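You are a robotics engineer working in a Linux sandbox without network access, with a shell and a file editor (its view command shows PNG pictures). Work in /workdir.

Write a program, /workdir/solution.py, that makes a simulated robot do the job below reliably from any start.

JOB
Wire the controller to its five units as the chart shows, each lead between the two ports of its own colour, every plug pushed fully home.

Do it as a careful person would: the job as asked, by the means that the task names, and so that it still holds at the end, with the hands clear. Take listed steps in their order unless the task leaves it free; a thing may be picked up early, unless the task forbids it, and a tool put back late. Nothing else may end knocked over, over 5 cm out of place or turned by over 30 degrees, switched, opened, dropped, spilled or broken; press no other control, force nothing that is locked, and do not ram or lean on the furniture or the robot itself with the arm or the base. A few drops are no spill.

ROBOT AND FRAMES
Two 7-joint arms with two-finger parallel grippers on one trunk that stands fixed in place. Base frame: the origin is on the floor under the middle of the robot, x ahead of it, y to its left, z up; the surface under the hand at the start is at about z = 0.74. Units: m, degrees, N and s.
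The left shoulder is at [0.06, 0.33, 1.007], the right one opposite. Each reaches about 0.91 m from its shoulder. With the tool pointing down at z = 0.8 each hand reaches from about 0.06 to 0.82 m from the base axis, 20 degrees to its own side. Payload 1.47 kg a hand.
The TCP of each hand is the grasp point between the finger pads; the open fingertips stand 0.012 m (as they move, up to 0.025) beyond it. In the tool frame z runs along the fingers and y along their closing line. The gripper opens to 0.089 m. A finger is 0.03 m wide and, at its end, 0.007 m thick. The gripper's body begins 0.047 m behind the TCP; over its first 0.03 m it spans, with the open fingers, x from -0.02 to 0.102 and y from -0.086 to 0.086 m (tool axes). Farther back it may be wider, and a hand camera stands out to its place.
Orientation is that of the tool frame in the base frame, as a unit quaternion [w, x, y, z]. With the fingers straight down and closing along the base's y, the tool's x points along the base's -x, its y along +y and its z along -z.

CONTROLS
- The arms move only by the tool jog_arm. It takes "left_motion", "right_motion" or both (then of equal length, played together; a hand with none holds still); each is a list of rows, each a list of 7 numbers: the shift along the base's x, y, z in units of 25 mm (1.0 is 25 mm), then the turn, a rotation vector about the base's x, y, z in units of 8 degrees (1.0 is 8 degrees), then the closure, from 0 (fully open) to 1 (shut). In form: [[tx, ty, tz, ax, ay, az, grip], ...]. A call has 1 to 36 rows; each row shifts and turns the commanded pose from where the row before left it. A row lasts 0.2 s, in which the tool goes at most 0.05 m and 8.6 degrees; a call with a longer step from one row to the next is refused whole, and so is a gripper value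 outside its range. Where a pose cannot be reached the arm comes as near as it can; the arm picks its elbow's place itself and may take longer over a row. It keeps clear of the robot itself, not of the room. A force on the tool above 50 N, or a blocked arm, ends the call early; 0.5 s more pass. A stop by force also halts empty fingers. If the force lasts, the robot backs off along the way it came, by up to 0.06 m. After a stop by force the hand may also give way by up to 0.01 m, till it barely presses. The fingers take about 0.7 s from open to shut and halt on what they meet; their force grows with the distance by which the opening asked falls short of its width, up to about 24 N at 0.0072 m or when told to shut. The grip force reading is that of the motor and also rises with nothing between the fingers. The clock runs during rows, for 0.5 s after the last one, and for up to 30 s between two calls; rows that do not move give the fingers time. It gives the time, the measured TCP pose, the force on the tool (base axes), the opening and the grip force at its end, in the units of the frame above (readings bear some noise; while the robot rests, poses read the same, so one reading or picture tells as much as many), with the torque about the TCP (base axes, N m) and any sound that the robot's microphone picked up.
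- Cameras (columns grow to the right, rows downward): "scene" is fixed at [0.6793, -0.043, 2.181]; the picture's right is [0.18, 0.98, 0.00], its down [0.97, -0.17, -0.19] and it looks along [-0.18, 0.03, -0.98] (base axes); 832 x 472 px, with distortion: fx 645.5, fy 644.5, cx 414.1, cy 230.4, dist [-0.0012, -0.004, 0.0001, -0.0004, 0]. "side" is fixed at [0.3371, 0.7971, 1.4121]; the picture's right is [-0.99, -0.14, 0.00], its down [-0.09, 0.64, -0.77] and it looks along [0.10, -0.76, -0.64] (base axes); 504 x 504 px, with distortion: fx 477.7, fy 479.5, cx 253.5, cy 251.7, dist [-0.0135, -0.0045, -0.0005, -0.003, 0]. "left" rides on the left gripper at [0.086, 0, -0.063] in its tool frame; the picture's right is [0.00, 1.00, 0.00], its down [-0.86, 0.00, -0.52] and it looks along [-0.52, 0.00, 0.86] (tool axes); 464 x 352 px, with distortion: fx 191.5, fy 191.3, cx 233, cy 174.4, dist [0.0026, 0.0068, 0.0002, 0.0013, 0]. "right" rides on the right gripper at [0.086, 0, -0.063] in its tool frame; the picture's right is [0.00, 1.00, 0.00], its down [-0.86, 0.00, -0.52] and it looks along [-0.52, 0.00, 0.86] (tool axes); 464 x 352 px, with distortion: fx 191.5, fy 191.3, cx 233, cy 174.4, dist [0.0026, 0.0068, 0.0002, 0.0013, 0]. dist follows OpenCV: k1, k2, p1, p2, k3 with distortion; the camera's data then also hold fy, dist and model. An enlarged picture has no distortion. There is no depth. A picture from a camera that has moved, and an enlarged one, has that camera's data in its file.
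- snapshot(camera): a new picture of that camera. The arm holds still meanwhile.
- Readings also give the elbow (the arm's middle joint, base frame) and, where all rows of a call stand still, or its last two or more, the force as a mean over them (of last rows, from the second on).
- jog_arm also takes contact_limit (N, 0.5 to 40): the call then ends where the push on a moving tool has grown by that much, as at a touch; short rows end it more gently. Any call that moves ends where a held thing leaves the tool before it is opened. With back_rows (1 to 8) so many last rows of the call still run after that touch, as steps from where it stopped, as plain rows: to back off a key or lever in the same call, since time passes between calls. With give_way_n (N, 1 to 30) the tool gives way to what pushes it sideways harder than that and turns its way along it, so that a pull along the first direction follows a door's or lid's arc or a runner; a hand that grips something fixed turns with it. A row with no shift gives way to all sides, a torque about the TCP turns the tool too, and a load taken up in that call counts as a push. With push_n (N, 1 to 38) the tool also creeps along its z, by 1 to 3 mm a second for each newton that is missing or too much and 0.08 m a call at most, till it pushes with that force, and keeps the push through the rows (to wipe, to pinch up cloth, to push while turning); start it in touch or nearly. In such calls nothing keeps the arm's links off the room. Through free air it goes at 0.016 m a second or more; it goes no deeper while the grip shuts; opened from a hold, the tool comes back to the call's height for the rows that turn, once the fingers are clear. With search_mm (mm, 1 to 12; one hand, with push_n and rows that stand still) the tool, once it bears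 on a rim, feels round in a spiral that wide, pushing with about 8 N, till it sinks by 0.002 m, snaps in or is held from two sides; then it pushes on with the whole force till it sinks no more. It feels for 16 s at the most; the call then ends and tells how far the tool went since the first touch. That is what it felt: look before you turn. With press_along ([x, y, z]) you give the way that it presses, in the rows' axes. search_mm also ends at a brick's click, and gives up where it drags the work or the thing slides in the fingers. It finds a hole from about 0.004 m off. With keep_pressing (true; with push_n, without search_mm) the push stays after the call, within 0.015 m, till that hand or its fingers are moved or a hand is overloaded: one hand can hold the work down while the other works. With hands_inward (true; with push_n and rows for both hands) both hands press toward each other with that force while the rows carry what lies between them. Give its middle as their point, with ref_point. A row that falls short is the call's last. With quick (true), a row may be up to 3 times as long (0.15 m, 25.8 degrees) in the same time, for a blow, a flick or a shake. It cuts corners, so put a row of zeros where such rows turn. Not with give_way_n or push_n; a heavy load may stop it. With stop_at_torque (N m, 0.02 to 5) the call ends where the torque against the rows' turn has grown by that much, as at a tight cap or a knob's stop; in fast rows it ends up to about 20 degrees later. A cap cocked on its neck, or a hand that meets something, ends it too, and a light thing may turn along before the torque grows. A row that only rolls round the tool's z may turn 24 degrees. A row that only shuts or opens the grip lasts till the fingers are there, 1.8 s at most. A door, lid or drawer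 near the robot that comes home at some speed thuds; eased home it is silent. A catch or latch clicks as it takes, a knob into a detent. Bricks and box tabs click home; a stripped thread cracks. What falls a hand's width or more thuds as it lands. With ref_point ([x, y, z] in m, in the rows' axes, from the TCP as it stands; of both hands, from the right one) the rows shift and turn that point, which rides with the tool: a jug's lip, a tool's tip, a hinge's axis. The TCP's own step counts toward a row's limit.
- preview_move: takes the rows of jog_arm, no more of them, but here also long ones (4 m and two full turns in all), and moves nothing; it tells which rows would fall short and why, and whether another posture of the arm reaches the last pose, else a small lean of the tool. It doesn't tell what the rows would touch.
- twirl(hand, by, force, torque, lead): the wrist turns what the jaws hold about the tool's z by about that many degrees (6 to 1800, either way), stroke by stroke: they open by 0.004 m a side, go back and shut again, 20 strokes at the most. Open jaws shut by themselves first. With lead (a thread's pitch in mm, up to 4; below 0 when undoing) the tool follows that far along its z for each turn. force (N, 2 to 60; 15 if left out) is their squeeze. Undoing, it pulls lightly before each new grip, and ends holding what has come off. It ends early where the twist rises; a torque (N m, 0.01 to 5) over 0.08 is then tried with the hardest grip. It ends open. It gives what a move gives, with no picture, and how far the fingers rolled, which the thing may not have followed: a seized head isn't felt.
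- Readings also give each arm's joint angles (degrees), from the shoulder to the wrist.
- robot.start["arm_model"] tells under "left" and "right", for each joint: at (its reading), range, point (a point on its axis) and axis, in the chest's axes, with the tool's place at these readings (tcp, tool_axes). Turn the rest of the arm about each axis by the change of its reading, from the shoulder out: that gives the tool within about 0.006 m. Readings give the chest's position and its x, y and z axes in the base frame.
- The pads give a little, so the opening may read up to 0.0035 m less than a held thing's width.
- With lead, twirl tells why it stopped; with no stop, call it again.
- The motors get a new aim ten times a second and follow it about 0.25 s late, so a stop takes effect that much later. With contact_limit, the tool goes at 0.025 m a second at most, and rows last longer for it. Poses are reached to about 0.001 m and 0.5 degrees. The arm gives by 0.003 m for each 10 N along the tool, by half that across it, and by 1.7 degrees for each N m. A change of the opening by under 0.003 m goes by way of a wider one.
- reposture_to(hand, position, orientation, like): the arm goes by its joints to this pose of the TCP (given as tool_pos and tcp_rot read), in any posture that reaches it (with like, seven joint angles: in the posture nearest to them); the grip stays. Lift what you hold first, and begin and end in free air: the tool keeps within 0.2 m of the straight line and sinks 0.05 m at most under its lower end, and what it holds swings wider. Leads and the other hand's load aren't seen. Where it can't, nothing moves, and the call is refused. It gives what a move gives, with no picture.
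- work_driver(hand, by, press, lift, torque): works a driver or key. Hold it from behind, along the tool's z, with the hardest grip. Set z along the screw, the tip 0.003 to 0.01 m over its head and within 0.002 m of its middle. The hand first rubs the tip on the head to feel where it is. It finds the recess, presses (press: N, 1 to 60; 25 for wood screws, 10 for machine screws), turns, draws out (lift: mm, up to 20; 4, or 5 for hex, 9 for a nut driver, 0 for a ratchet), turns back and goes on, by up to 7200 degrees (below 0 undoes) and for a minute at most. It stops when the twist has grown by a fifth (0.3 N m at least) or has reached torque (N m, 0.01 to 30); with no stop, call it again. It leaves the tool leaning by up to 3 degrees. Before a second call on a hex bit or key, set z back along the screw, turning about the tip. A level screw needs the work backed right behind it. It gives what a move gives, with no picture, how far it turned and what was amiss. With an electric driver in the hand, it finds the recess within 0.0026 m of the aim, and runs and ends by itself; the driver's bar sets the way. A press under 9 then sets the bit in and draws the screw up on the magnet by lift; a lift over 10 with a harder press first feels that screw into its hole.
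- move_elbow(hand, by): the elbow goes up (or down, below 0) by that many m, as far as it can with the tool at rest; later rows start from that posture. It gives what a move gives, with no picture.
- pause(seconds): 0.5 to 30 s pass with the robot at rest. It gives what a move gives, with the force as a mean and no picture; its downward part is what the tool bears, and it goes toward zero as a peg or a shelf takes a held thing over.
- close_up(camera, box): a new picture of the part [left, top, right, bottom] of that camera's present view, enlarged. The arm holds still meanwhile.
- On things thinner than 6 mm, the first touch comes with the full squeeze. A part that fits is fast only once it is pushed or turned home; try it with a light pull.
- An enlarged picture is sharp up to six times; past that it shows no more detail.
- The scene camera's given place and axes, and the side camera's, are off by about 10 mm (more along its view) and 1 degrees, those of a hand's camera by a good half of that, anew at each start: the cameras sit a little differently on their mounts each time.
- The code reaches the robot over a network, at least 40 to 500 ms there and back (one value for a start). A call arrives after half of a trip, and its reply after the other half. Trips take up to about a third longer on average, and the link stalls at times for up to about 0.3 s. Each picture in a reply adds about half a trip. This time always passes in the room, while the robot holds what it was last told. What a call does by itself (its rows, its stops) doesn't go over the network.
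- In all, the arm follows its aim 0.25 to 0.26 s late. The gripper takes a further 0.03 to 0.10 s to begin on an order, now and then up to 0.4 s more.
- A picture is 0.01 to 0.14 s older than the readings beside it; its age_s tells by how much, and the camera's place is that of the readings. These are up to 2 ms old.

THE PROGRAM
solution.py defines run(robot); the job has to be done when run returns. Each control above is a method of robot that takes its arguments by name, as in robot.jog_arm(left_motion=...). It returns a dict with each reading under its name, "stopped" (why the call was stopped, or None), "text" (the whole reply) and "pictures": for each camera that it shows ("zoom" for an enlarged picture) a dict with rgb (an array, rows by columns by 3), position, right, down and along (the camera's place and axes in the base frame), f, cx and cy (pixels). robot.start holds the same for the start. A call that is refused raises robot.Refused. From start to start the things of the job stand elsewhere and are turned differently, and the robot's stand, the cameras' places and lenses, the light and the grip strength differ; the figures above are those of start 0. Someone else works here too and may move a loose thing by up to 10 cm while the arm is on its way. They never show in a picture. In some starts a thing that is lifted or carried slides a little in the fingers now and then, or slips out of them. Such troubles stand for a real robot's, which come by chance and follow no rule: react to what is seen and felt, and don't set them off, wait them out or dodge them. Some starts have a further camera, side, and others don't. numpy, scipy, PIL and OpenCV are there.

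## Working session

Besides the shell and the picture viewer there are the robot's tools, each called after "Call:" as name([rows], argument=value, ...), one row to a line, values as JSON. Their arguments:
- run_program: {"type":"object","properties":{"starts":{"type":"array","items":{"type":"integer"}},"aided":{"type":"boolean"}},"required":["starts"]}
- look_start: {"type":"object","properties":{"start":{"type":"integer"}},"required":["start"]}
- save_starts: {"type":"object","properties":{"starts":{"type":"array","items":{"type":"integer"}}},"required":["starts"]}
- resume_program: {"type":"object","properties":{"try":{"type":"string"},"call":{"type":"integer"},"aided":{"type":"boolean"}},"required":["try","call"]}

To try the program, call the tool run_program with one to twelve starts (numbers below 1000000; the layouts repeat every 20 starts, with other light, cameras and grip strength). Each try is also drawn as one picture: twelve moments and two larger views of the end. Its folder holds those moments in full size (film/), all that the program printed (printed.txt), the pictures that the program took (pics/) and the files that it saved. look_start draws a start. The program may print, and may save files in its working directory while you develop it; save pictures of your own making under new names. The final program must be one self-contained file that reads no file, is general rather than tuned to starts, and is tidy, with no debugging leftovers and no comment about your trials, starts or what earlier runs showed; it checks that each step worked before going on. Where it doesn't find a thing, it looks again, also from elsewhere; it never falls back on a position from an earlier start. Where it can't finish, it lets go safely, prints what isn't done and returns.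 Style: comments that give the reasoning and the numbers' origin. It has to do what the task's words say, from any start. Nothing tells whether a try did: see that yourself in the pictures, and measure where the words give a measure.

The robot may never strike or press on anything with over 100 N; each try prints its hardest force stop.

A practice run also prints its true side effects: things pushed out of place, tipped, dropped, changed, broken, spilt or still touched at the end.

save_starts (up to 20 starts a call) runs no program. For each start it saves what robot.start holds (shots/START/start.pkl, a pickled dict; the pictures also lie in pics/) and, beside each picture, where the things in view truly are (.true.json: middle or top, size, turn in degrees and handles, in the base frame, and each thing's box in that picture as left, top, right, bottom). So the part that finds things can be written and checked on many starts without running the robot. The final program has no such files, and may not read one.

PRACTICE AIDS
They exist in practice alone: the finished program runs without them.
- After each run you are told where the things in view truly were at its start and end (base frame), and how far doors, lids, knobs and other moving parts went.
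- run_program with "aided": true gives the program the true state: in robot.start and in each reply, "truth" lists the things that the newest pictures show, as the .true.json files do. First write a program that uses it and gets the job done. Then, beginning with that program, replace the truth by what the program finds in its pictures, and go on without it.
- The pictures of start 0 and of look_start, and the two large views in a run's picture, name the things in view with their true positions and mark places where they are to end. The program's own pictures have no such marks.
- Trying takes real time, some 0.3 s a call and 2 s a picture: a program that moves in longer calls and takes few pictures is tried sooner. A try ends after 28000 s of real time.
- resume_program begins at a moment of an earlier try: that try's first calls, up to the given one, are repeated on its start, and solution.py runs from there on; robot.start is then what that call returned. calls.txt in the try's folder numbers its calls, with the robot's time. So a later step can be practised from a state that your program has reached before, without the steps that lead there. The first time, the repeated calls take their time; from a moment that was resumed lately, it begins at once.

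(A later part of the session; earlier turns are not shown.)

```bash
cd /workdir && sed -n 1,560p solution.py
```

```text
"""Wires a controller to its five units, each lead between the two ports of its own colour.

1. Both hand cameras are calibrated on the controller's ports, and all ten ports are measured.
2. The leads are found from above, and it is seen which of them lies on which.
3. One plug is moved: it is looked at from close by, gripped, examined in the fingers, and
   then laid down nearer to its port or pushed into it. Steps 2 and 3 repeat, so a lead that
   has slipped or been moved is simply found where it now lies.
4. Every plug is looked at in its port, and pushed again if it stands out.

Lengths are in metres, angles in degrees, forces in newtons, all in the base frame.
A heading is an angle about the vertical; 0 points away from the robot.
"""
import functools
import heapq
import itertools
import math
from dataclasses import dataclass, field
from typing import NamedTuple

import cv2
import numpy as np
from scipy import ndimage
from scipy.optimize import least_squares
from scipy.spatial import cKDTree
from scipy.spatial.transform import Rotation

TABLE = 0.740                    # height of the bench, as the task gives it
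UP = np.array([0.0, 0.0, 1.0])

# Every port is a hole in the middle of a coloured field on an upright face. The sizes and
# colours of ports and plugs are those of the parts themselves, measured with the hand cameras.
PORT_Z = TABLE + 0.042
FIELD_W, FIELD_H = 0.034, 0.0256
PORT_PITCH = 0.048               # between neighbouring ports of the controller


@dataclass(frozen=True)
class Kind:
    """What tells the parts of one colour from the others."""
    width: float                 # of the plug's body
    height: float
    tip: float                   # length of the metal part that enters the port
    chroma: tuple                # (log R/G, log B/G) of plug and cable, less the bench's
    contrast: tuple              # log RGB of the port's field, less the white round it


KINDS = {
    'red': Kind(0.016, 0.016, 0.030, (1.00, 0.05), (-0.21, -1.38, -1.60)),
    'blue': Kind(0.013, 0.013, 0.014, (-0.53, 0.73), (-1.35, -0.87, -0.28)),
    'yellow': Kind(0.016, 0.014, 0.013, (0.15, -1.04), (-0.02, -0.23, -1.75)),
    'green': Kind(0.013, 0.013, 0.0095, (-0.80, -0.36), (-1.28, -0.53, -1.12)),
    'grey': Kind(0.017, 0.012, 0.009, (-0.09, 0.19), (-0.42, -0.40, -0.38)),
}
BODY = 0.036                     # length of every plug's body
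BOOT = 0.010                     # the black cone between body and cable


class Trouble(Exception):
    """A step that did not work and that the step itself cannot mend."""


def ahead(heading):
    """Level unit vector along a heading."""
    return np.array([math.cos(math.radians(heading)), math.sin(math.radians(heading)), 0.0])


def leftward(heading):
    return ahead(heading + 90)


def heading_of(vector):
    return math.degrees(math.atan2(vector[1], vector[0]))


def wrap(angle):
    """The same angle between -180 and 180."""
    return (angle + 180) % 360 - 180


def at_height(point, z):
    return np.array([point[0], point[1], z])


def ramp(values, zero, one):
    """A soft threshold: 0 at one value, 1 at the other, and level beyond both."""
    return np.clip((values - zero) / (one - zero), 0, 1)


def patches(mask):
    """The connected parts of a mask, each as a mask of its own."""
    labels, count = ndimage.label(mask, np.ones((3,) * mask.ndim))
    return [labels == k + 1 for k in range(count)]


def resample(line, spacing=0.002):
    """Evenly spaced points along a line of points."""
    run = np.r_[0, np.cumsum(np.linalg.norm(np.diff(line, axis=0), axis=1))]
    stations = np.linspace(0, run[-1], round(run[-1] / spacing) + 2)
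    return np.stack([np.interp(stations, run, column) for column in line.T], -1)


def tool_axes(heading=0.0, pitch=0.0, roll=0.0):
    """Fingers down and closing across the heading; a positive pitch swings them forward."""
    turn = Rotation.from_euler('ZYX', [heading, -pitch, roll], degrees=True)
    return turn.as_matrix() @ np.diag([-1.0, 1.0, -1.0])


# ---------------------------------------------------------------------------- pictures

def camera_pose(picture):
    axes = np.array([picture['right'], picture['down'], picture['along']], float).T
    return np.array(picture['position'], float), axes


class View:
    """A picture from a hand camera, with the true place of that camera."""

    def __init__(self, picture, side, mount_error):
        self.side = side
        self.f = picture['f']
        self.centre = np.array([picture['cx'], picture['cy']], float)
        # In logarithms the light's strength and tint become offsets that subtract out.
        self.log = np.log(picture['rgb'].astype(np.float32) + 4)
        self.size = np.array(self.log.shape[1::-1])
        self.given = camera_pose(picture)
        self.correct(mount_error)

    def correct(self, mount_error):
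        """Applies the shift and the turn (camera axes) by which the camera sits off its mount."""
        position, axes = self.given
        self.position = position + axes @ mount_error[:3]
        self.axes = axes @ Rotation.from_rotvec(mount_error[3:]).as_matrix()

    def project(self, points):
        """The pixels (column, row) at which points show."""
        local = (np.asarray(points) - self.position) @ self.axes
        return local[..., :2] / np.maximum(local[..., 2:], 1e-3) * self.f + self.centre

    def meet(self, pixels, z):
        """Where the rays through these pixels reach a height."""
        slope = (np.asarray(pixels, float) - self.centre) / self.f
        rays = np.concatenate([slope, np.ones_like(slope[..., :1])], -1) @ self.axes.T
        return self.position + rays * (z - self.position[2]) / np.minimum(rays[..., 2:], -1e-3)

    def lattice(self):
        """Pixels spread evenly over the picture."""
        return np.array(list(itertools.product(*[np.linspace(2, n - 3, 40) for n in self.size])))

    def sample(self, image, points):
        """Values of an image of this view's size where points show."""
        return sample(image, self.project(points))


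def sample(image, pixels):
    """Values of an image at (column, row) pairs; nan outside it."""
    where = [pixels[..., 1], pixels[..., 0]]
    if image.ndim == 2:
        return ndimage.map_coordinates(image, where, order=1, cval=np.nan)
    return np.stack([sample(image[..., k], pixels) for k in range(image.shape[2])], -1)


# ---------------------------------------------------------------------------- the hands

OPENING = 0.089                  # of the gripper, at closure 0
ROW_SHIFT, ROW_TURN = 0.025, 8   # the units of a row
# Metres per row of 0.2 s: with an empty hand, with a plug that trails its cable, near a touch.
FAST, GENTLE, CREEP = 0.04, 0.018, 0.004
# Joint angles with the elbow up and out. The arm model shows that from here the first joint
# can follow the hand across the middle, which it cannot with the second joint below zero.
POSTURE = [-70, 32, 90, 90, -22, 112, -155]


class Hand:
    """One arm with its gripper and its camera. Both hands share one dict of readings."""

    def __init__(self, robot, side, readings):
        self.robot, self.side, self.readings = robot, side, readings
        self.sign = 1 if side == 'left' else -1
        self.closure = 0.0
        self.latched = False     # a plug snaps as it goes home and pops as it comes out
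        self.heard_pop = False   # since the ports were last looked at
        self.mount_error = np.zeros(6)
        self.lens = robot.start['pictures'][side]
        position, axes = camera_pose(self.lens)
        self.mount = self.axes.T @ (position - self.position), self.axes.T @ axes   # tool frame
        self.shoulder = np.array([0.06, self.sign * 0.33, 1.007])   # as the task gives it
        self.home = np.array([0.38, self.sign * 0.48, 1.06]), tool_axes()

    def read(self, name):
        return np.array(self.readings[f'{self.side}_{name}'], float)

    @property
    def position(self):
        return self.read('tool_pos')

    @property
    def axes(self):
        return Rotation.from_quat(np.roll(self.read('tcp_rot'), -1)).as_matrix()

    @property
    def width(self):
        return float(self.read('width'))

    @property
    def holds(self):
        """Shut on a plug, of which the thinnest is 12 mm; a cable reads 1.5 mm."""
        return self.closure == 1 and self.width > 0.009

    def call(self, control, **arguments):
        reply = getattr(self.robot, control)(**arguments)
        self.readings.update(reply)
        heard = str(reply.get('heard'))
        self.latched = 'snap' in heard or self.latched and 'pop' not in heard
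        self.heard_pop |= 'pop' in heard
        return reply

    def attempt(self, control, **arguments):
        """For a change of posture, which helps where it is possible and harms nothing if not."""
        try:
            self.call(control, hand=self.side, **arguments)
        except self.robot.Refused:
            pass

    def jog(self, rows, **options):
        return self.call('jog_arm', **{f'{self.side}_motion': rows}, **options)

    def rows_to(self, position, axes, step):
        """Equal rows from the measured pose to another one. A row may turn by 8.6 degrees."""
        shift = position - self.position
        turn = Rotation.from_matrix(axes @ self.axes.T).as_rotvec(degrees=True)
        count = math.ceil(max(np.linalg.norm(shift) / step, np.linalg.norm(turn) / 7.5, 1))
        row = [*(shift / ROW_SHIFT / count), *(turn / ROW_TURN / count), self.closure]
        return [[float(value) for value in row]] * count

    def rest(self, count=1):
        return [[0.0] * 6 + [float(self.closure)]] * count

    def miss(self, position, axes):
        """Distance and angle between the measured pose and another one."""
        turn = Rotation.from_matrix(axes @ self.axes.T).magnitude()
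        return np.linalg.norm(position - self.position), math.degrees(turn)

    def move(self, position, axes=None, step=FAST, **options):
        """Goes straight to a pose and tells whether it got there."""
        axes = self.axes if axes is None else axes
        rows = self.rows_to(position, axes, step) + self.rest()
        while len(rows) > 36:    # the most that one call takes
            if self.jog(rows[:34], **options)['stopped']:
                return False
            left = self.rows_to(position, axes, step) + self.rest()
            if len(left) >= len(rows):
                return False
            rows = left
        stopped = self.jog(rows, **options)['stopped']
        distance, angle = self.miss(position, axes)
        # A fast move lands up to 8 mm off; any more means that the arm has fallen short.
        return not stopped and distance < 0.012 and angle < 3

    def travel(self, position, axes, step=FAST):
        """A move through free air. An elbow that has drifted shortens the reach, so where the
        hand falls short the elbow is raised, and then the whole arm takes its posture anew."""
        distance, angle = self.miss(position, axes)
        if distance < 0.012 and angle < 3:
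            return
        for attempt in range(3):
            if attempt == 2 and not self.holds:
                self.park()
            elif attempt:
                self.attempt('move_elbow', by=0.2)
            if self.move(position, axes, step):
                return
            if self.readings['stopped']:
                raise Trouble(f'the {self.side} hand was stopped: {self.readings["stopped"]}')
        raise Trouble(f'the {self.side} hand cannot get to {position.round(2)}')

    def settle(self, position, axes):
        """Small moves land much closer than large ones, so a few take out what is left."""
        for _ in range(3):
            distance, angle = self.miss(position, axes)
            if distance < 0.0008 and angle < 0.6:
                break
            self.move(position, axes, CREEP)

    def park(self):
        """Up and out to its own side, clear of the work and of the other arm."""
        if self.position[2] < TABLE + 0.10:
            self.move(at_height(self.position, TABLE + 0.13))   # first clear of the leads
        self.closure = 0.0       # open, the fingers hide least of the view
        if self.miss(*self.home)[0] > 0.012:
            self.move(*self.home)
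        if not 15 < self.read('joint angles')[1] < 60 or self.miss(*self.home)[0] > 0.012:
            orientation = np.roll(Rotation.from_matrix(self.home[1]).as_quat(), 1)
            self.attempt('reposture_to', position=self.home[0].tolist(),
                         orientation=orientation.tolist(), like=POSTURE)

    def reaches(self, point):
        """With the fingers down, the arm model gives 0.70 m from the shoulder at the most."""
        return np.linalg.norm((point - self.shoulder)[:2]) < 0.685 and self.sign * point[1] > -0.12

    def nearest_heading(self, point, heading):
        """The nearest heading that the hand can take at a point. By the arm model its last
        joint ends 40 degrees inward of the line from the shoulder; 7 of them are kept spare."""
        outward = heading_of(point - self.shoulder)
        turn = wrap(self.sign * (heading - outward) - 55) + 55
        return outward + self.sign * float(np.clip(turn, -33, 140))

    def open_to(self, width):
        """Rows that only move the fingers last till these have got there."""
        self.closure = 1 - width / OPENING
        self.jog(self.rest(2))

    def face(self, target, distance, heading, elevation, pitch, roll=0.0):
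        """Takes the camera to a given distance from a target, which it sees from above."""
        axes = tool_axes(heading, pitch, roll)
        rise = math.radians(elevation)
        camera = target + distance * (UP * math.sin(rise) - ahead(heading) * math.cos(rise))
        return self.move(camera - axes @ self.mount[0], axes)

    def look(self, points, margin=6):
        """An enlarged picture of the part of the view that holds these points."""
        camera = self.position + self.axes @ self.mount[0]
        local = (np.reshape(points, (-1, 3)) - camera) @ (self.axes @ self.mount[1])
        pixels = local[:, :2] / np.maximum(local[:, 2:], 1e-3) * self.lens['f']
        pixels += [self.lens['cx'], self.lens['cy']]
        frame = np.array(self.lens['rgb'].shape[1::-1])
        low, high = pixels.min(0) - margin, pixels.max(0) + margin
        # The box keeps the picture's shape; beyond six times there is no more detail.
        size = frame * np.clip(((high - low) / frame).max(), 1 / 6, 1)
        corner = np.clip((low + high - size) / 2, 0, frame - size)
        box = [int(value) for value in (*corner, *(corner + size))]
        picture = self.robot.close_up(camera=self.side, box=box)['pictures']['zoom']
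        return View(picture, self.side, self.mount_error)


# ---------------------------------------------------------------------------- the ports

@dataclass(eq=False)
class Port:
    colour: str
    centre: np.ndarray
    heading: float               # the way a plug goes in
    sightings: list = field(default_factory=list)   # (view, its four corners in that view)

    def spot(self, across, up=0.0):
        """Points on the port's face."""
        across, up = np.asarray(across, float), np.asarray(up, float)
        return self.centre + across[..., None] * leftward(self.heading) + up[..., None] * UP

    def corners(self):
        return self.spot(np.array([-1, 1, 1, -1]) * FIELD_W / 2,
                         np.array([-1, -1, 1, 1]) * FIELD_H / 2)


def find_fields(view, colour, centres, heading):
    """Ports of one colour among a grid of possible centres, as (score, port), best first.

    A port shows its colour 3 mm inside each edge of its field and white 3 mm outside.
    The score is the worst of eight such comparisons; 1 is the contrast expected."""
    expected = np.array(KINDS[colour].contrast, np.float32)
    origin = Port(colour, np.zeros(3), heading)
    score = np.full(centres.shape[:2], np.inf)
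    for a, b, along in itertools.product((-1, 1), (-1, 1), (False, True)):
        edge = (a * FIELD_W / 2, b * 0.007) if along else (a * 0.011, b * FIELD_H / 2)
        step = origin.spot(a * 0.003 * along, b * 0.003 * (not along))
        middle = centres + origin.spot(*edge)
        change = view.sample(view.log, middle - step) - view.sample(view.log, middle + step)
        amount = change @ expected / (expected @ expected)
        astray = np.linalg.norm(change - amount[..., None] * expected, axis=-1)
        match = np.minimum(amount, 2.4 - amount) - 1.5 * astray / np.linalg.norm(expected)
        score = np.minimum(score, np.nan_to_num(match, nan=-1))
    # The score stays level for 3 mm to either side, so the middle of each patch is taken.
    found = [(score[patch].max(), Port(colour, centres[patch].mean(0), heading))
             for patch in patches(score > 0.35)]
    return sorted(found, key=lambda item: -item[0])


def port_grid(origin, heading, depths, acrosses):
    """Places for a port's centre, so far beyond a point and so far to its left."""
    return (at_height(origin, PORT_Z) + depths[:, None, None] * ahead(heading)
            + acrosses[None, :, None] * leftward(heading))


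def find_controller(view):
    """The controller's ports: fields of different colours side by side, left one first.

    Grey is too faint to be sought over the whole bench, so it is left out here. The search
    covers all that the hands can reach ahead of the camera."""
    grid = port_grid(view.position, 0, np.arange(0.15, 0.45, 0.002), np.arange(-0.35, 0.35, 0.002))
    ports = [port for colour in KINDS if colour != 'grey'
             for _, port in find_fields(view, colour, grid, 0)[:3]]
    for row in itertools.combinations(sorted(ports, key=lambda port: -port.centre[1]), 4):
        steps = -np.diff([port.centre for port in row], axis=0)
        if (len({port.colour for port in row}) == 4 and np.all(abs(steps[:, 0]) < 0.015)
                and np.all(abs(steps[:, 1] - PORT_PITCH) < 0.008)):
            for port in row:
                port.heading = heading_of(steps.sum(0)) - 90
            return list(row)
    return None


def fit_edges(view, colour, corners, reach):
    """Moves the four sides of a field's outline onto the edges within reach (pixels)."""
    expected = np.array(KINDS[colour].contrast, np.float32)
    offsets = np.arange(-reach - 1.5, reach + 1.6, 0.25)
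    lines = []
    for start, end in zip(corners, np.roll(corners, -1, 0)):
        normal = np.array([end[1] - start[1], start[0] - end[0]]) / np.linalg.norm(end - start)
        normal *= np.sign(normal @ (start - corners.mean(0)))
        stations = start + np.linspace(0.15, 0.85, 15)[:, None] * (end - start)
        profiles = sample(view.log, stations[:, None] + offsets[:, None] * normal)
        if np.isnan(profiles).any():
            return None
        # Going outward the picture turns white; the edge is where it does so fastest.
        rise = ndimage.gaussian_filter1d(np.exp(profiles) @ -expected, 4, order=1, mode='nearest')
        weight = np.maximum(rise - 0.5 * rise.max(1, keepdims=True), 0) + 1e-9
        points = stations + (weight @ offsets / weight.sum(1))[:, None] * normal
        vx, vy, x, y = cv2.fitLine(points.astype(np.float32), cv2.DIST_L1, 0, 0.01, 0.01).ravel()
        lines.append(np.array([vy, -vx, vx * y - vy * x], float))
        if np.median(abs(points @ lines[-1][:2] + lines[-1][2])) > 0.5:
            return None          # a true edge is straight to half a pixel
    meets = np.array([np.cross(lines[k - 1], lines[k]) for k in range(4)])
    return meets[:, :2] / meets[:, 2:]


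def sight(view, port):
    """Finds a roughly known port in a view and notes the corners of its field."""
    near = np.arange(-0.022, 0.0221, 0.001)   # just short of halfway to the next port
    found = find_fields(view, port.colour, port_grid(port.centre, port.heading, near, near),
                        port.heading)
    if not found:
        return False
    corners = view.project(found[0][1].corners())
    pixels_per_mm = np.linalg.norm(corners[1] - corners[2]) / FIELD_H / 1000
    for reach in (3 * pixels_per_mm, 2.5):
        corners = fit_edges(view, port.colour, corners, reach)
        if corners is None:
            return False
    port.sightings.append((view, corners))
    return True


def adjust(ports, hands):
    """Fits the ports' places, and the mounts of these hands' cameras, to all sightings.

    The arms' readings are true to 0.1 mm, so views from differently turned hands agree
    only with the right mounts. Returns the typical error that is left, in pixels."""
    ports = [port for port in ports if port.sightings]
    views = {view for port in ports for view, _ in port.sightings}

    def errors(values):
        mounts, places = np.split(values, [6 * len(hands)])
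        for hand, mount in zip(hands, mounts.reshape(-1, 6)):
            hand.mount_error = mount.copy()
            for view in views:
                if view.side == hand.side:
                    view.correct(mount)
        misses = [mounts * 10]   # a weak pull toward the given mounts
        for port, (x, y, heading) in zip(ports, places.reshape(-1, 3)):
            port.centre, port.heading = np.array([x, y, PORT_Z]), math.degrees(heading)
            misses += [(view.project(port.corners()) - seen).ravel()
                       for view, seen in port.sightings]
        return np.concatenate(misses)

    guess = [hand.mount_error for hand in hands]
    guess += [[*port.centre[:2], math.radians(port.heading)] for port in ports]
    values = np.concatenate(guess)
    for loss in ('linear', 'soft_l1'):
        values = least_squares(errors, values, loss=loss, f_scale=0.4, x_scale=1e-3).x
    return float(np.median(abs(errors(values))))


# Views of the controller that calibrate a camera, each as the camera's distance, heading
# and elevation and the tool's pitch and roll. The turns are large because a shift of the
# camera on its mount shows only when the hand turns. Headings are those of the left hand,
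# whose wrist turns far to the left and little to the right; the right one mirrors them.
CALIBRATION_VIEWS = [(0.24, 0, 55, 2, 0), (0.25, -22, 45, 15, 12), (0.27, 0, 33, 28, 0),
                     (0.21, 0, 48, 34, -12), (0.24, 38, 45, 15, 0), (0.24, 15, 52, 6, -18)]


class Rig:
    """The row of boxes: where it stands and where its ten ports are."""

    def __init__(self):
        self.origin, self.heading = None, 0.0    # middle of the controller's face
        self.ports = []

    def point(self, left, depth, z=TABLE):
        """The place so far to the left of the controller's middle and so far in front of it."""
        left, depth = np.asarray(left, float)[..., None], np.asarray(depth, float)[..., None]
        level = left * leftward(self.heading) - depth * ahead(self.heading)
        return at_height(self.origin, z) + level

    def left(self, points):
        return (points - self.origin) @ leftward(self.heading)

    def depth(self, points):
        return (self.origin - points) @ ahead(self.heading)

    def pair(self, colour):
        """The ports of one colour, left one first."""
        return sorted((port for port in self.ports if port.colour == colour),
                      key=lambda port: -self.left(port.centre))

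    def controller_ports(self):
        return [port for port in self.ports if abs(self.left(port.centre)) < 2.6 * PORT_PITCH]

    def align(self, row):
        """The controller's ports lie on one face, and their line gives its heading best."""
        centres = np.array([port.centre for port in row])
        slope = np.polyfit(centres[:, 1], centres[:, 0], 1)[0]
        self.origin, self.heading = centres.mean(0), -math.degrees(math.atan(slope))
        for port in row:
            port.heading = self.heading

    def locate(self, hand):
        """Looks for the controller straight ahead, then to either side, nearer and farther."""
        for y, pitch in ((0.0, 20), (0.12, 20), (-0.12, 20), (0.0, 12), (0.0, 28)):
            hand.move(np.array([0.42, y, 0.98]), tool_axes(0, pitch))
            strip = [[x, y + side, PORT_Z] for x in (0.58, 0.70) for side in (-0.24, 0.24)]
            self.ports = find_controller(hand.look(strip)) or []
            if self.ports:
                return self.align(self.ports)
        raise Trouble('the controller was not found')

    def calibrate(self, hand):
        """Finds how a camera sits on its mount. It comes 6 mm and 0.6 degrees off, while a
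        plug must meet its hole within 2 mm. An error of 0.4 pixels is about 0.1 mm here."""
        row = self.controller_ports()
        for further in (0.0, 0.03, -0.02):
            for distance, heading, elevation, pitch, roll in CALIBRATION_VIEWS:
                hand.face(self.origin, distance + further, self.heading + hand.sign * heading,
                          elevation, pitch, hand.sign * roll)
                view = hand.look([port.corners() for port in row], margin=12)
                for port in row:
                    sight(view, port)
            views = {view for port in row for view, _ in port.sightings if view.side == hand.side}
            if len(views) >= 5 and adjust(row, [hand]) < 0.4:
                return self.align(row)
        raise Trouble(f'the {hand.side} camera could not be calibrated')

    def discover(self, hand, elevation):
        """Looks along the faces on this hand's side and adds the ports that are new."""
        for left in hand.sign * np.array([0.14, 0.34]):
            hand.face(self.point(left, 0, PORT_Z), 0.27, self.heading, elevation, 60 - elevation)
            view = hand.look(self.point(left + np.array([-0.15, 0.15]), 0, PORT_Z))
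            grid = port_grid(self.point(left, 0), self.heading,
                             np.arange(-0.03, 0.03, 0.001), np.arange(-0.16, 0.16, 0.001))
            found = [item for colour in KINDS
                     for item in find_fields(view, colour, grid, self.heading)]
            for _, port in sorted(found, key=lambda item: -item[0]):
                new = all(np.linalg.norm(port.centre - known.centre) > 0.03 for known in self.ports)
                if new and len(self.pair(port.colour)) < 2 and sight(view, port):
                    self.ports.append(port)

    def inspect(self, hand, port):
        """Measures a port from close by, with the hand turned as it will be for plugging in."""
        for distance, elevation in ((0.20, 50), (0.22, 44), (0.24, 55)):
            hand.face(port.centre, distance, self.heading, elevation, 0)
            if sight(hand.look(port.corners(), margin=10), port):
                return
```

```bash
cd /workdir && sed -n 560,1130p solution.py
```

```text
                return
        self.ports.remove(port)  # it is looked for anew in the next round

    def survey(self, hands):
        """Measures all ten ports. While one is missing, it looks again from another height."""
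        for elevation in (42, 34, 50):
            for hand in hands:
                if self.origin is None:
                    self.locate(hand)
                if not hand.mount_error.any():
                    self.calibrate(hand)
                self.discover(hand, elevation)
                for port in sorted(self.ports, key=lambda port: -hand.sign * port.centre[1]):
                    if len(port.sightings) == 1:
                        self.inspect(hand, port)
                hand.park()
            if len(self.ports) == 2 * len(KINDS):
                break
        else:
            raise Trouble(f'only {len(self.ports)} ports were found')
        adjust(self.ports, hands)
        self.align(self.controller_ports())


# ---------------------------------------------------------------------------- the leads

LEAD_Z = TABLE + 0.006           # between the middle of a lying cable and that of a plug
CABLE = 0.41                     # from boot to boot
CABLE_WIDTH = 0.004
# Least scores from match_plug, which gives about 1.7 in plain sight and less under a cable.
CLEAR_PLUG, FAINT_PLUG = 1.1, 0.8


def disc(radius):
    return cv2.getStructuringElement(cv2.MORPH_ELLIPSE, (2 * round(radius) + 1,) * 2)


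class Colours:
    """How much each pixel of a view looks like each lead, a boot or the bench (0 to 1)."""

    def __init__(self, view, bench):
        """bench: the log RGB of the bare bench in this view, which stands for the light."""
        self.view, self.bench = view, bench
        log = cv2.GaussianBlur(view.log, (0, 0), 0.7) - bench
        chroma = log[..., [0, 2]] - log[..., 1:2]
        brightness = log.mean(-1)
        millimetre = view.f * 0.001 / (view.position[2] - TABLE)
        tint = np.linalg.norm(chroma, axis=-1)
        # A boot is less than half as bright as the bench; a shadow keeps the bench's tint.
        self.score = {'boot': ramp(brightness, -0.55, -1.0) * ramp(tint, 0.6, 0.4),
                      'bench': ramp(brightness, -0.9, -0.6) * ramp(tint, 0.13, 0.07)}
        amounts = {}
        for colour, kind in KINDS.items():
            x, y = np.array(kind.chroma) / math.hypot(*kind.chroma)
            amounts[colour] = chroma @ np.float32([x, y])
            astray = abs(chroma @ np.float32([-y, x]))
            # A gleam or a blurred thin cable keeps about half of the full colour.
            self.score[colour] = ramp(amounts[colour] - astray, 0.17, 0.45)
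            if colour == 'grey':
                self.score[colour] = ramp(amounts[colour] - 0.5 * astray, 0.03, 0.11)
        # Grey is only a faint blue. It must be neither a blue thing's fringe, nor black,
        # nor the floor, which is as wide as it likes while a plug is 17 mm at the most.
        blue = cv2.dilate(ramp(amounts['blue'], 0.27, 0.38), disc(2))
        window = np.ones((round(15 * millimetre) * 2 + 1,) * 2, np.uint8)
        narrow = [cv2.morphologyEx(image, cv2.MORPH_TOPHAT, window)
                  for image in (amounts['grey'], brightness)]
        stands_out = np.maximum(ramp(narrow[0], 0.04, 0.10), ramp(narrow[1], 0.2, 0.4))
        self.score['grey'] *= (1 - blue) * ramp(brightness, -0.8, -0.5) * stands_out

    def at(self, colour, points, unseen=0.0):
        """The score at points; unseen stands in for those outside the picture."""
        return np.nan_to_num(self.view.sample(self.score[colour], points), nan=unseen)

    def enlarged(self, view):
        """The colours of a close-up from the same place, which has an exposure of its own."""
        pixels = view.lattice()
        before = self.view.sample(self.view.log, view.meet(pixels, TABLE))
        return Colours(view, self.bench + np.nanmedian(sample(view.log, pixels) - before, 0))


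def read_colours(view, rig):
    """Takes the light from the bench itself, of which the leads hide only a small part."""
    pixels = view.lattice()
    points = view.meet(pixels, TABLE)
    bare = (abs(rig.depth(points) - 0.17) < 0.15) & (abs(rig.left(points)) < 0.6)
    values = sample(view.log, pixels[bare] if bare.sum() > 50 else pixels)
    return Colours(view, np.median(values, 0))


@dataclass(eq=False)
class Plug:
    centre: np.ndarray           # of its body
    heading: float
    port: Port = None            # the port that it sits in
    stuck: bool = False          # something else is to be moved before it is tried again

    @property
    def axes(self):
        return np.array([ahead(self.heading), leftward(self.heading), UP]).T

    def along(self, distance):
        """Points on its axis, so far toward the tip."""
        return self.centre + np.asarray(distance, float)[..., None] * ahead(self.heading)


def seated(port):
    """The plug that would sit home in a port, on a rim that stands 0.7 mm off the face."""
    return Plug(port.centre - (BODY / 2 + 0.0007) * ahead(port.heading), port.heading, port)


def level_grid(centre, xs, ys):
    return centre + np.stack(np.broadcast_arrays(xs[:, None], ys[None, :], 0.0), -1)


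def match_plug(colours, colour, near, reach):
    """The best fitting plug within reach of a point, as (score, plug).

    Seen from any side, a body's outline is even about its middle. So the picture is laid
    onto the level of that middle and compared, at every heading, with a body that has a
    boot behind it and bench around it. A cell is 1 mm, and that pattern fits within 36."""
    kind = KINDS[colour]
    size = round(reach * 1000) + 36
    steps = np.arange(-size, size + 1) / 1000
    grid = level_grid(at_height(near, TABLE + kind.height / 2), steps, steps)
    images = [np.float32(colours.at(name, grid)) for name in (colour, 'boot', 'bench')]
    # The metal tip cannot be told from a grey body, so there it counts as a part of it.
    front = BODY / 2 + (kind.tip if colour == 'grey' else 0)
    offsets = level_grid(0, *[np.arange(-36, 37) / 1000] * 2)
    headings, fits = np.arange(0, 360, 5), []
    for heading in headings:
        a, b = offsets @ ahead(heading), abs(offsets @ leftward(heading))
        outside = np.maximum(np.maximum(a - front, -BODY / 2 - a), b - kind.width / 2)
        body = ramp(outside, 0.001, -0.003)
        rim = ramp(abs(outside - 0.005), 0.004, 0.001)
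        boot = ramp(np.hypot(a + BODY / 2 + 0.004, b), 0.005, 0.002)
        body, rim, boot = (shape / shape.sum() for shape in (body, rim, boot))
        fits.append(sum(cv2.matchTemplate(image, np.float32(shape), cv2.TM_CCORR)
                        for image, shape in zip(images, (body - rim, 0.5 * boot, 0.4 * rim))))
    fits = np.array(fits)
    k, i, j = np.unravel_index(fits.argmax(), fits.shape)
    # The mean of all fits that are nearly as good is finer than the grid.
    turns, xs, ys = np.meshgrid(wrap(headings - headings[k]), steps[36:-36], steps[36:-36],
                                indexing='ij')
    weight = np.maximum(fits - fits.max() + 0.06, 0) * (abs(turns) < 30)
    weight *= np.hypot(xs - steps[36 + i], ys - steps[36 + j]) < 0.008
    turn, x, y = (np.average(values, weights=weight) for values in (turns, xs, ys))
    return float(fits.max()), Plug(grid[size, size] + [x, y, 0], wrap(headings[k] + turn))


def find_plugs(colours, colour, rig):
    """All that looks like a loose plug of one colour in a view, as (score, plug)."""
    grid = rig.point(np.arange(-0.66, 0.66, 0.002)[:, None], np.arange(-0.2, 0.35, 0.002), LEAD_Z)
    paint = colours.at(colour, grid)
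    beside_rig = abs(rig.left(grid)) > max(abs(rig.left(port.centre)) for port in rig.ports) + 0.05
    paint *= (rig.depth(grid) > 0.003) | beside_rig
    # Only a body fills most of a 14 mm disc; a cable fills half of it at the most.
    filled = cv2.filter2D(paint, -1, disc(3) / disc(3).sum())
    spots = [grid[patch] for patch in patches(filled > 0.68)]
    # A body covers some 140 cells, so a much larger patch is something else.
    spots = sorted((spot for spot in spots if len(spot) < 500), key=len)[-5:]
    return [match_plug(colours, colour, spot.mean(0), 0.016) for spot in spots]


class Lead:
    """Two plugs and a cable, as one line of points from tip to tip with a radius each."""

    def __init__(self, colour, plugs, cable):
        self.colour, self.plugs = colour, plugs
        kind = KINDS[colour]
        stations = np.arange(-BODY / 2 - BOOT, BODY / 2 + kind.tip, 0.002)
        radii = np.where(abs(stations) <= BODY / 2, kind.width / 2, 0.004)
        cable = resample(cable)
        self.line = np.vstack([plugs[0].along(stations)[::-1], cable, plugs[1].along(stations)])
        self.radius = np.r_[radii[::-1], np.full(len(cable), CABLE_WIDTH / 2), radii]
        self.is_cable = self.radius == CABLE_WIDTH / 2
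        self.covers = []         # (colour, point) wherever another lead lies on this one

    @property
    def wired(self):
        return all(plug.port for plug in self.plugs)

    def clearance(self, points):
        """Level distance of each point from this lead's surface, and the nearest station."""
        distance, station = cKDTree(self.line[:, :2]).query(points[..., :2])
        return distance - self.radius[station], station

    def tangents(self):
        """Level unit vectors along the line."""
        tangents = np.gradient(ndimage.gaussian_filter1d(self.line[:, :2], 2, axis=0), axis=0)
        return tangents / np.linalg.norm(tangents, axis=1, keepdims=True)

    def on_left(self, points):
        """Which points lie to the left of the line, seen from the first plug toward the second."""
        nearest = self.clearance(points)[1]
        way, offset = self.tangents()[nearest], points - self.line[nearest]
        return way[..., 0] * offset[..., 1] > way[..., 1] * offset[..., 0]


def trace_lead(colours, colour, plugs):
    """The smooth line of a cable's length from one plug's boot to the other's that keeps
    best to its colour. The best few hundred lines are grown together, step by step."""
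    first, second = plugs
    step = 0.008
    turns = np.radians([0, 3, -3, 7, -7, 12, -12, 19, -19, 28, -28])   # down to a 16 mm radius
    start, goal = (plug.along(-BODY / 2 - BOOT) for plug in (first, second))
    view = colours.view
    score = cv2.GaussianBlur(colours.score[colour], (0, 0), 1.0)
    points, angles = start[None], np.radians([first.heading + 180])
    costs, history, best = np.zeros(1), [], (np.inf, None, None)
    for count in range(1, round(1.12 * CABLE / step)):
        parents = np.repeat(np.arange(len(points)), len(turns))
        turn = np.tile(turns, len(points))
        angles = angles[parents] + turn
        strides = step * np.stack([np.cos(angles), np.sin(angles), 0 * angles], -1)
        points = points[parents] + strides
        # From a port the cable comes down to the bench within about 0.13 m.
        points[:, 2] = LEAD_Z + max(
            (plug.centre[2] - LEAD_Z) * (1 + math.cos(math.pi * min(max(run, 0) / 0.13, 1))) / 2
            for plug, run in ((first, count * step), (second, CABLE - count * step)))
        seen = np.nan_to_num(view.sample(score, np.array([points, points - strides / 2])), nan=0.4)
        # A step off the colour costs 1, the sharpest bend 0.3. A line falls behind once it has
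        # too little cable left to get to the goal, and of lines that have merged one is kept.
        costs = costs[parents] + 1 - seen.mean(0) + 1.2 * turn ** 2
        gaps = np.linalg.norm((points - goal)[:, :2], axis=1)
        ranks = costs + 300 * np.maximum(gaps - (1.1 * CABLE - count * step), 0)
        order = np.argsort(ranks)
        cells = np.round(np.c_[points[order, :2] / 0.003, angles[order] / 0.15])
        keep = order[np.sort(np.unique(cells, axis=0, return_index=True)[1])[:400]]
        points, angles, costs = points[keep], angles[keep], costs[keep]
        history.append((points, parents[keep]))
        # A line may end here if it meets the other boot, in line with it and at full length.
        totals = (costs + 400 * gaps[keep] + 40 * abs(count * step - CABLE)
                  + 3 * (1 - np.cos(angles - math.radians(second.heading))))
        if totals.min() < best[0]:
            best = totals.min(), count, totals.argmin()
    line, index = [], best[2]
    for points, parents in history[best[1] - 1::-1]:
        line.append(points[index])
        index = parents[index]
    return Lead(colour, plugs, np.array([start, *line[:0:-1], goal]))


def contacts(first, second):
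    """The stretches where two leads cross or touch, as pairs of arrays of stations."""
    gap, nearest = second.clearance(first.line)
    found = [np.flatnonzero(patch) for patch in patches(gap - first.radius < 0.003)]
    return [(own, np.arange(nearest[own].min(), nearest[own].max() + 1)) for own in found]


def hidden_places(colours, lead, stations, other):
    """Where a lead vanishes round about these stations, as (share that still shows, point)."""
    stations = np.arange(max(stations[0] - 5, 0), min(stations[-1] + 6, len(lead.line)))
    line = lead.line[stations]
    normals = lead.tangents()[stations] @ np.array([[0, 1, 0], [-1, 0, 0]])
    across = line[:, None] + np.arange(-0.007, 0.007, 0.00025)[:, None] * normals[:, None]
    shown = colours.at(lead.colour, across, unseen=1).sum(1) * 0.00025 / CABLE_WIDTH
    # A plug's boot and tip have no colour to go by. It is taken to lie beneath whatever runs
    # across it, unless that vanishes outright. The boot's end is known to some millimetres.
    plug = ~ndimage.binary_erosion(lead.is_cable, iterations=3)[stations]
    shown[plug] = np.where(other.clearance(line[plug])[0] < 0, 0.3, 1)
    return [(shown[patch].min(), line[patch].mean(0)) for patch in patches(shown < 0.4)]


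def is_new(point, found):
    """Crossings lie three cable widths apart at least; a nearer one is the same seen twice."""
    return all(np.linalg.norm(point - known) > 3 * CABLE_WIDTH for _, known in found)


def crossings(colours, leads, stretches):
    """The crossings in one stretch of contact, as (the lower lead's index, point).

    A cable that passes beneath another one vanishes, while the upper one keeps at least half
    of its width. Two that are twisted round each other vanish in turn."""
    places = [(shown, k, point) for k in (0, 1)
              for shown, point in hidden_places(colours, leads[k], stretches[k], leads[1 - k])]
    found = []
    for _, k, point in sorted(places, key=lambda place: place[0]):
        if is_new(point, found):
            found.append((k, point))
    # A lead that leaves on the side it came from has not crossed once: that was a shadow.
    before, after = leads[1].on_left(leads[0].line[stretches[0][[0, -1]]])
    return [] if len(found) == 1 and before == after else found


def binding(leads, found):
    """The crossings of two leads that decide which of them can be lifted off the other.

    Two neighbouring ones with the same lead on top slide apart, so they make no hook."""
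< truncated lines 289-300 >
...-------------------------- a plug up close

CORNER = 0.003                   # radius of a body's long edges
BOOT_RADII = 0.0044, 0.0029      # at the body and at the cable
FITTING_PLUG = 0.28              # fit_plug scores 0.4 or more on a plug, 0.1 on an empty port


class Fit(NamedTuple):
    score: float                 # how well a plug's whole outline lies on a picture's edges
    rear: float                  # the same for its boot and the back of its body alone
    centre: np.ndarray
    axes: np.ndarray


def outline(colour):
    """The edges that show from above and behind, as short strokes in the plug's own axes
    (ahead, left, up), and which of the strokes border on the black boot."""
    def arc(along, radius, start, end, left=0.0, up=0.0):
        angles = np.radians(np.linspace(start, end, 6))
        return [along, left, up] + radius * np.c_[0 * angles, np.cos(angles), np.sin(angles)]

    kind, end = KINDS[colour], BODY / 2 - 0.0003
    left, up = kind.width / 2 - CORNER, kind.height / 2 - CORNER
    # The left halves of the boot, the cable's root, the body's back and the body's front.
    lines = [[arc(-BODY / 2, BOOT_RADII[0], 90, 0), arc(-BODY / 2 - BOOT, BOOT_RADII[1], 0, -35)],
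             [arc(-BODY / 2 - BOOT, CABLE_WIDTH / 2, 0, 90)],
             [[-end, 0, up + CORNER], arc(-end, CORNER, 90, 0, left, up),
              arc(-end, CORNER, 0, -70, left, -up)],
             [[end, 0, up + CORNER], arc(end, CORNER, 90, 0, left, up),
              [-end / 2, left + CORNER, up]]]
    if colour == 'grey':
        # Its flat tip, 12 mm wide, would otherwise be taken for the end of the body.
        lines.append([[BODY / 2 + kind.tip, 0, 0.0008], [BODY / 2 + kind.tip, 0.006, 0.0008]])
    strokes, black = [], []
    for k, line in enumerate(lines):
        line = resample(np.vstack(line), 0.0012)
        half = np.stack([line[:-1], line[1:]], 1)
        strokes += [half, half[:, ::-1] * [1, -1, 1]]
        black += [k < 2] * 2 * len(half)
    return np.concatenate(strokes), np.array(black)


def fit_plug(view, colour, centre, axes, spread):
    """The pose whose outline lies best on a picture's edges.

    spread: by how much it may differ from the given pose, in three shifts and three turns
    along the plug's own axes. Each round scatters poses round the best ones so far and
    judges them in a sharper picture."""
    strokes, black = outline(colour)
    millimetre = view.f * 0.001 / np.linalg.norm(centre - view.position)
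    image = np.exp(view.log - np.nanmean(view.sample(view.log, centre + strokes[:, 0] @ axes.T)))
    random = np.random.default_rng(0)
    mean, scatter = np.zeros(6), np.eye(6)
    for count in range(14):
        reach = millimetre * max(min(400 * max(spread[:3]), 2.5) * 0.75 ** count, 0.25)
        blurred = cv2.GaussianBlur(image, (0, 0), max(0.6 * reach, 1.0))
        tries = random.multivariate_normal(mean, scatter, 480)
        shifts, turns = np.hsplit(tries * spread, 2)
        rotations = Rotation.from_rotvec(turns, degrees=True).as_matrix()
        turned = np.einsum('nij,skj->nski', rotations, strokes)
        ends = view.project(centre + (turned + shifts[:, None, None]) @ axes.T)
        across = (ends[:, :, 1] - ends[:, :, 0])[..., ::-1] * [1, -1]
        across *= reach / np.linalg.norm(across, axis=-1, keepdims=True)
        inner, outer = (cv2.remap(blurred, np.float32(ends.mean(2) + side * across), None,
                                  cv2.INTER_LINEAR, borderMode=cv2.BORDER_REPLICATE)
                        for side in (1, -1))
        contrast = np.where(black, (outer - inner).sum(-1) / math.sqrt(3),
                            np.linalg.norm(outer - inner, axis=-1))
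        # No single strong edge may outvote the others, and the given pose wins a tie.
        votes = contrast / (abs(contrast) + 0.6)
        scores = votes.mean(1) - 0.002 * (tries ** 2).sum(1)
        best = tries[np.argsort(-scores)[:40]]
        mean, scatter = best.mean(0), 0.9 * np.cov(best.T) + 0.3 * scatter
    shift, turn = np.split(mean * spread, 2)
    rotation = Rotation.from_rotvec(turn, degrees=True).as_matrix()
    rear = votes[scores.argmax(), strokes[:, 0, 0] < 0.001 - BODY / 2].mean()
    return Fit(scores.max(), rear, centre + axes @ shift, axes @ rotation)


# ---------------------------------------------------------------------------- planning
#
# A lead is moved one plug at a time, like a walking person's feet. Leads that are hooked into
# each other would pull their plugs out, so hooks are undone first. Two rules then keep new
# ones from forming: only a lead with nothing on top of it is moved, and a lead is wired only
# once no loose lead lies where its loop will come down. Costs count plugs carried, roughly.

SPAN_MOST = 0.30                 # farther apart, one plug drags the other along
SPAN_LEAST = 0.07                # nearer, the cable's bend throws a loose plug over
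SPAN_REST = 0.104                # a lead left to itself lies as a U this wide
STRIDE_LEAST = 0.025             # a shorter move changes nothing
WORK_SIDE = 0.52                 # plugs are laid down this far from the middle at the most,
WORK_DEPTH = 0.27                # and this far in front: the bench ends at 0.65 and 0.335


def sketch(colour, plugs):
    """How a lead would lie between two plugs: a cubic curve of the cable's length."""
    t = np.linspace(0, 1, 40)[:, None]
    start, end = (plug.along(-BODY / 2 - BOOT) for plug in plugs)
    for handle in np.arange(0.05, 0.3, 0.01):
        first, second = (plug.along(-BODY / 2 - BOOT - handle) for plug in plugs)
        between = (1 - t) * first + t * second
        cable = (1 - t) ** 3 * start + 3 * t * (1 - t) * between + t ** 3 * end
        if np.linalg.norm(np.diff(cable, axis=0), axis=1).sum() > CABLE:
            break
    return Lead(colour, plugs, cable)


def crowding(spots, heading, colour, others):
    """A cost for laying a plug down at each spot; infinite where it has no room.

    Its body must lie on bare bench. The fingers need 23 mm beside its axis, and can
    reach over a lying cable but neither over a plug nor over a cable in the air."""
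    # Two stations on the cable, then eight from the boot to the tip.
    stations = np.r_[-0.07, -0.05, np.linspace(-0.028, BODY / 2 + KINDS[colour].tip, 8)]
    points = spots[:, None] + stations[:, None] * ahead(heading)
    cost = np.zeros(len(spots))
    for other in others:
        gap, nearest = other.clearance(points)
        tall = ~other.is_cable[nearest] | (other.line[nearest, 2] > LEAD_Z + 0.006)
        spare = gap - np.where(tall, 0.020, 0.011)
        cost += np.where(spare[:, 2:].min(1) < 0, np.inf, ramp(spare[:, 2:].min(1), 0.018, 0))
        # The stiff cable would tip the plug if it had to climb right behind it.
        cost += (ramp(gap[:, :2], 0.012, 0.004) * np.where(tall[:, :2], 0.8, 0.2)).max(1)
    return cost


def strain(span):
    """A cost for having the two plugs of a lead so far apart."""
    cost = (0.3 * (ramp(span, SPAN_MOST - 0.04, SPAN_MOST) + ramp(span, SPAN_REST, SPAN_LEAST))
            + np.where(span > SPAN_MOST, 3 + 30 * (span - SPAN_MOST), 0))
    return np.where((span > CABLE) | (span < 0.04), np.inf, cost)


def gap_between(first, second):
    """The least level distance between two leads; below 0 where they cross."""
    return (second.clearance(first.line)[0] - first.radius).min()


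def same_place(first, second):
    """Two looks at a plug that has not moved differ by much less than this."""
    return np.linalg.norm(first.centre - second.centre) < 0.02


def arrived(plug, goal):
    """A plug that is laid down springs back a little, so on the bench near is enough."""
    if goal.port or plug.port:
        return plug.port is goal.port
    return np.linalg.norm((plug.centre - goal.centre)[:2]) < 0.022


def reached(lead, goals):
    return all(any(arrived(plug, goal) for plug in lead.plugs) for goal in goals)


def above(leads, colour):
    """The colours that lie on a lead, or on those that do; its own too if it is hooked."""
    found, new = set(), {colour}
    while new:
        new = {upper for lower in new for upper, _ in leads[lower].covers} - found
        found |= new
    return found


def loose_ends(leads):
    """Each end that lies on a lead which in turn lies on it, as far back as the end is free:
    (lead, plug, the point where it comes out from beneath, the leads that it then crosses)."""
    for colour, lead in leads.items():
        hooked = above(leads, colour)
        if colour not in hooked:
            continue
        pinned = [lead.clearance(point)[1] for _, point in lead.covers]
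        for plug, root, way in zip(lead.plugs, (min(pinned), max(pinned)), (-1, 1)):
            crossed = [other for other in leads.values() for upper, point in other.covers
                       if upper == colour and way * (lead.clearance(point)[1] - root) > 0]
            # An end that comes round a whole loop cannot be swung like a straight one.
            length = abs(root - (way > 0) * len(lead.line)) * 0.002
            straight = length < 0.1 + np.linalg.norm(plug.centre - lead.line[root]) * 1.2
            if straight and not plug.port and any(other.colour in hooked for other in crossed):
                yield lead, plug, lead.line[root], crossed


def plan_unhooking(rig, hands, leads, reluctance):
    """The easiest move that takes a crossing out of a hook, as (hand, colour, plug, to).

    The free end is swung back, about the point where it is pinned, over the leads that it lies
    on. The side of a lead that it must come down on follows from how often it crosses it now."""
    options = [(np.inf, None)]
    for lead, plug, pivot, crossed in loose_ends(leads):
        others = [other for other in leads.values() if other is not lead]
        hooked, twin = above(leads, lead.colour), lead.plugs[plug is lead.plugs[0]]
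        changes = np.arange(-0.05, 0.051, 0.01)
        radii = np.maximum(np.linalg.norm((plug.centre - pivot)[:2]) + changes, 0.08)
        backs = np.linspace(0, radii - 0.06, 30).T   # near the pivot the leads touch anyway
        for heading in rig.heading + np.arange(-60, 61, 3):
            spots = at_height(pivot, LEAD_Z) + radii[:, None] * ahead(heading)
            strands = spots[:, None] - backs[..., None] * ahead(heading)
            span = np.linalg.norm((spots - twin.centre)[:, :2], axis=1)
            cost = (crowding(spots, heading, lead.colour, others) + strain(span) + 10 * abs(changes)
                    + abs(heading - rig.heading) / 60)
            # No place will do from where the end would still cross a lead of the hook.
            for other in others:
                changed = other.on_left(spots) != other.on_left(plug.centre)
                still = (changed != crossed.count(other) % 2) & (other in crossed)
                still |= other.clearance(strands)[0].min(1) < 0
                cost[still] += np.inf if other.colour in hooked else 1
            cost[(rig.depth(spots) < 0.06) | (rig.depth(spots) > WORK_DEPTH)
                 | (np.linalg.norm(spots - plug.centre, axis=1) < STRIDE_LEAST)] = np.inf
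            spot = spots[cost.argmin()]
            for hand in hands:
                target = Plug(spot, hand.nearest_heading(spot, heading))
                if hand.reaches(plug.centre) and hand.reaches(spot):
                    total = (cost.min() + reluctance(hand, plug) + max(-hand.sign * spot[1], 0)
                             + abs(target.heading - heading) / 10)
                    options.append((total, (hand, lead.colour, plug, target)))
    return min(options, key=lambda option: option[0])[1]


class Ordering:
    """Finds the order in which to wire the leads, and which to lay aside first, and where.

    A step is (colour, the goals of its two plugs)."""

    def __init__(self, rig, leads, impatience):
        """impatience is added to the cost of laying a lead aside."""
        self.rig, self.leads, self.impatience = rig, leads, impatience
        self.final = {colour: sketch(colour, [seated(port) for port in rig.pair(colour)])
                      for colour in leads}
        # Red has the largest plugs, so where it fits any lead does.
        half = SPAN_REST / 2
        self.asides = [sketch('red', [Plug(rig.point(left + side, depth, LEAD_Z), rig.heading)
                                      for side in (half, -half)])
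                       for left in np.arange(half - WORK_SIDE, WORK_SIDE - half, 0.03)
                       for depth in (0.10, 0.19, WORK_DEPTH)]
        spots = np.array([plug.centre for lead in self.asides for plug in lead.plugs])
        # Far in front a loop hangs over the bench's edge and tips its plugs.
        self.overhang = 2 * ramp(rig.depth(spots[::2]), 0.14, WORK_DEPTH)
        self.crowded = functools.cache(
            lambda lead: crowding(spots, rig.heading, 'red', [lead]).reshape(-1, 2).sum(1))
        self.overlap = functools.cache(lambda first, second: gap_between(first, second) < 0.012)
        self.middle = functools.cache(
            lambda lead: np.mean([rig.left(plug.centre) for plug in lead.plugs]))

    def walk(self, start, end):
        """Each plug is carried once, and more often if the way is longer than a stride."""
        return 1 + max(1, abs(self.middle(start) - self.middle(end)) / 0.1)

    def options(self, colour, lying):
        """Where a lead could go next, as (cost, how it would lie)."""
        lead, final = lying[colour], self.final[colour]
        others = [lying[other] for other in lying if other != colour]
        loose = [other for other in lying if other != colour and not lying[other].wired]

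        def effort(target):
            low, high = sorted((self.middle(lead), self.middle(target)))
            passed = sum(low < self.middle(lying[other]) < high for other in loose)
            return self.walk(lead, target) + passed

        # Rules are broken, at a high cost, only where nothing else helps.
        yield effort(final) + 12 * sum(self.overlap(final, lying[other]) for other in loose), final
        if any(plug.port for plug in lead.plugs):
            return
        costs = sum(map(self.crowded, others)) + self.overhang + self.impatience
        places = [(cost + effort(aside), aside) for cost, aside in zip(costs, self.asides)
                  if np.isfinite(cost)]
        # A dearer place is worth a thought only if it gets in the way of other things.
        tried = []
        for cost, aside in sorted(places, key=lambda place: place[0] + self.walk(place[1], final)):
            on = {lying[other] for other in loose if self.overlap(aside, lying[other])}
            hinders = on | {other for other in loose if self.overlap(aside, self.final[other])}
            if not any(known <= hinders for known in tried) and not reached(lead, aside.plugs):
                tried.append(hinders)
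                yield cost + len(on), aside
```

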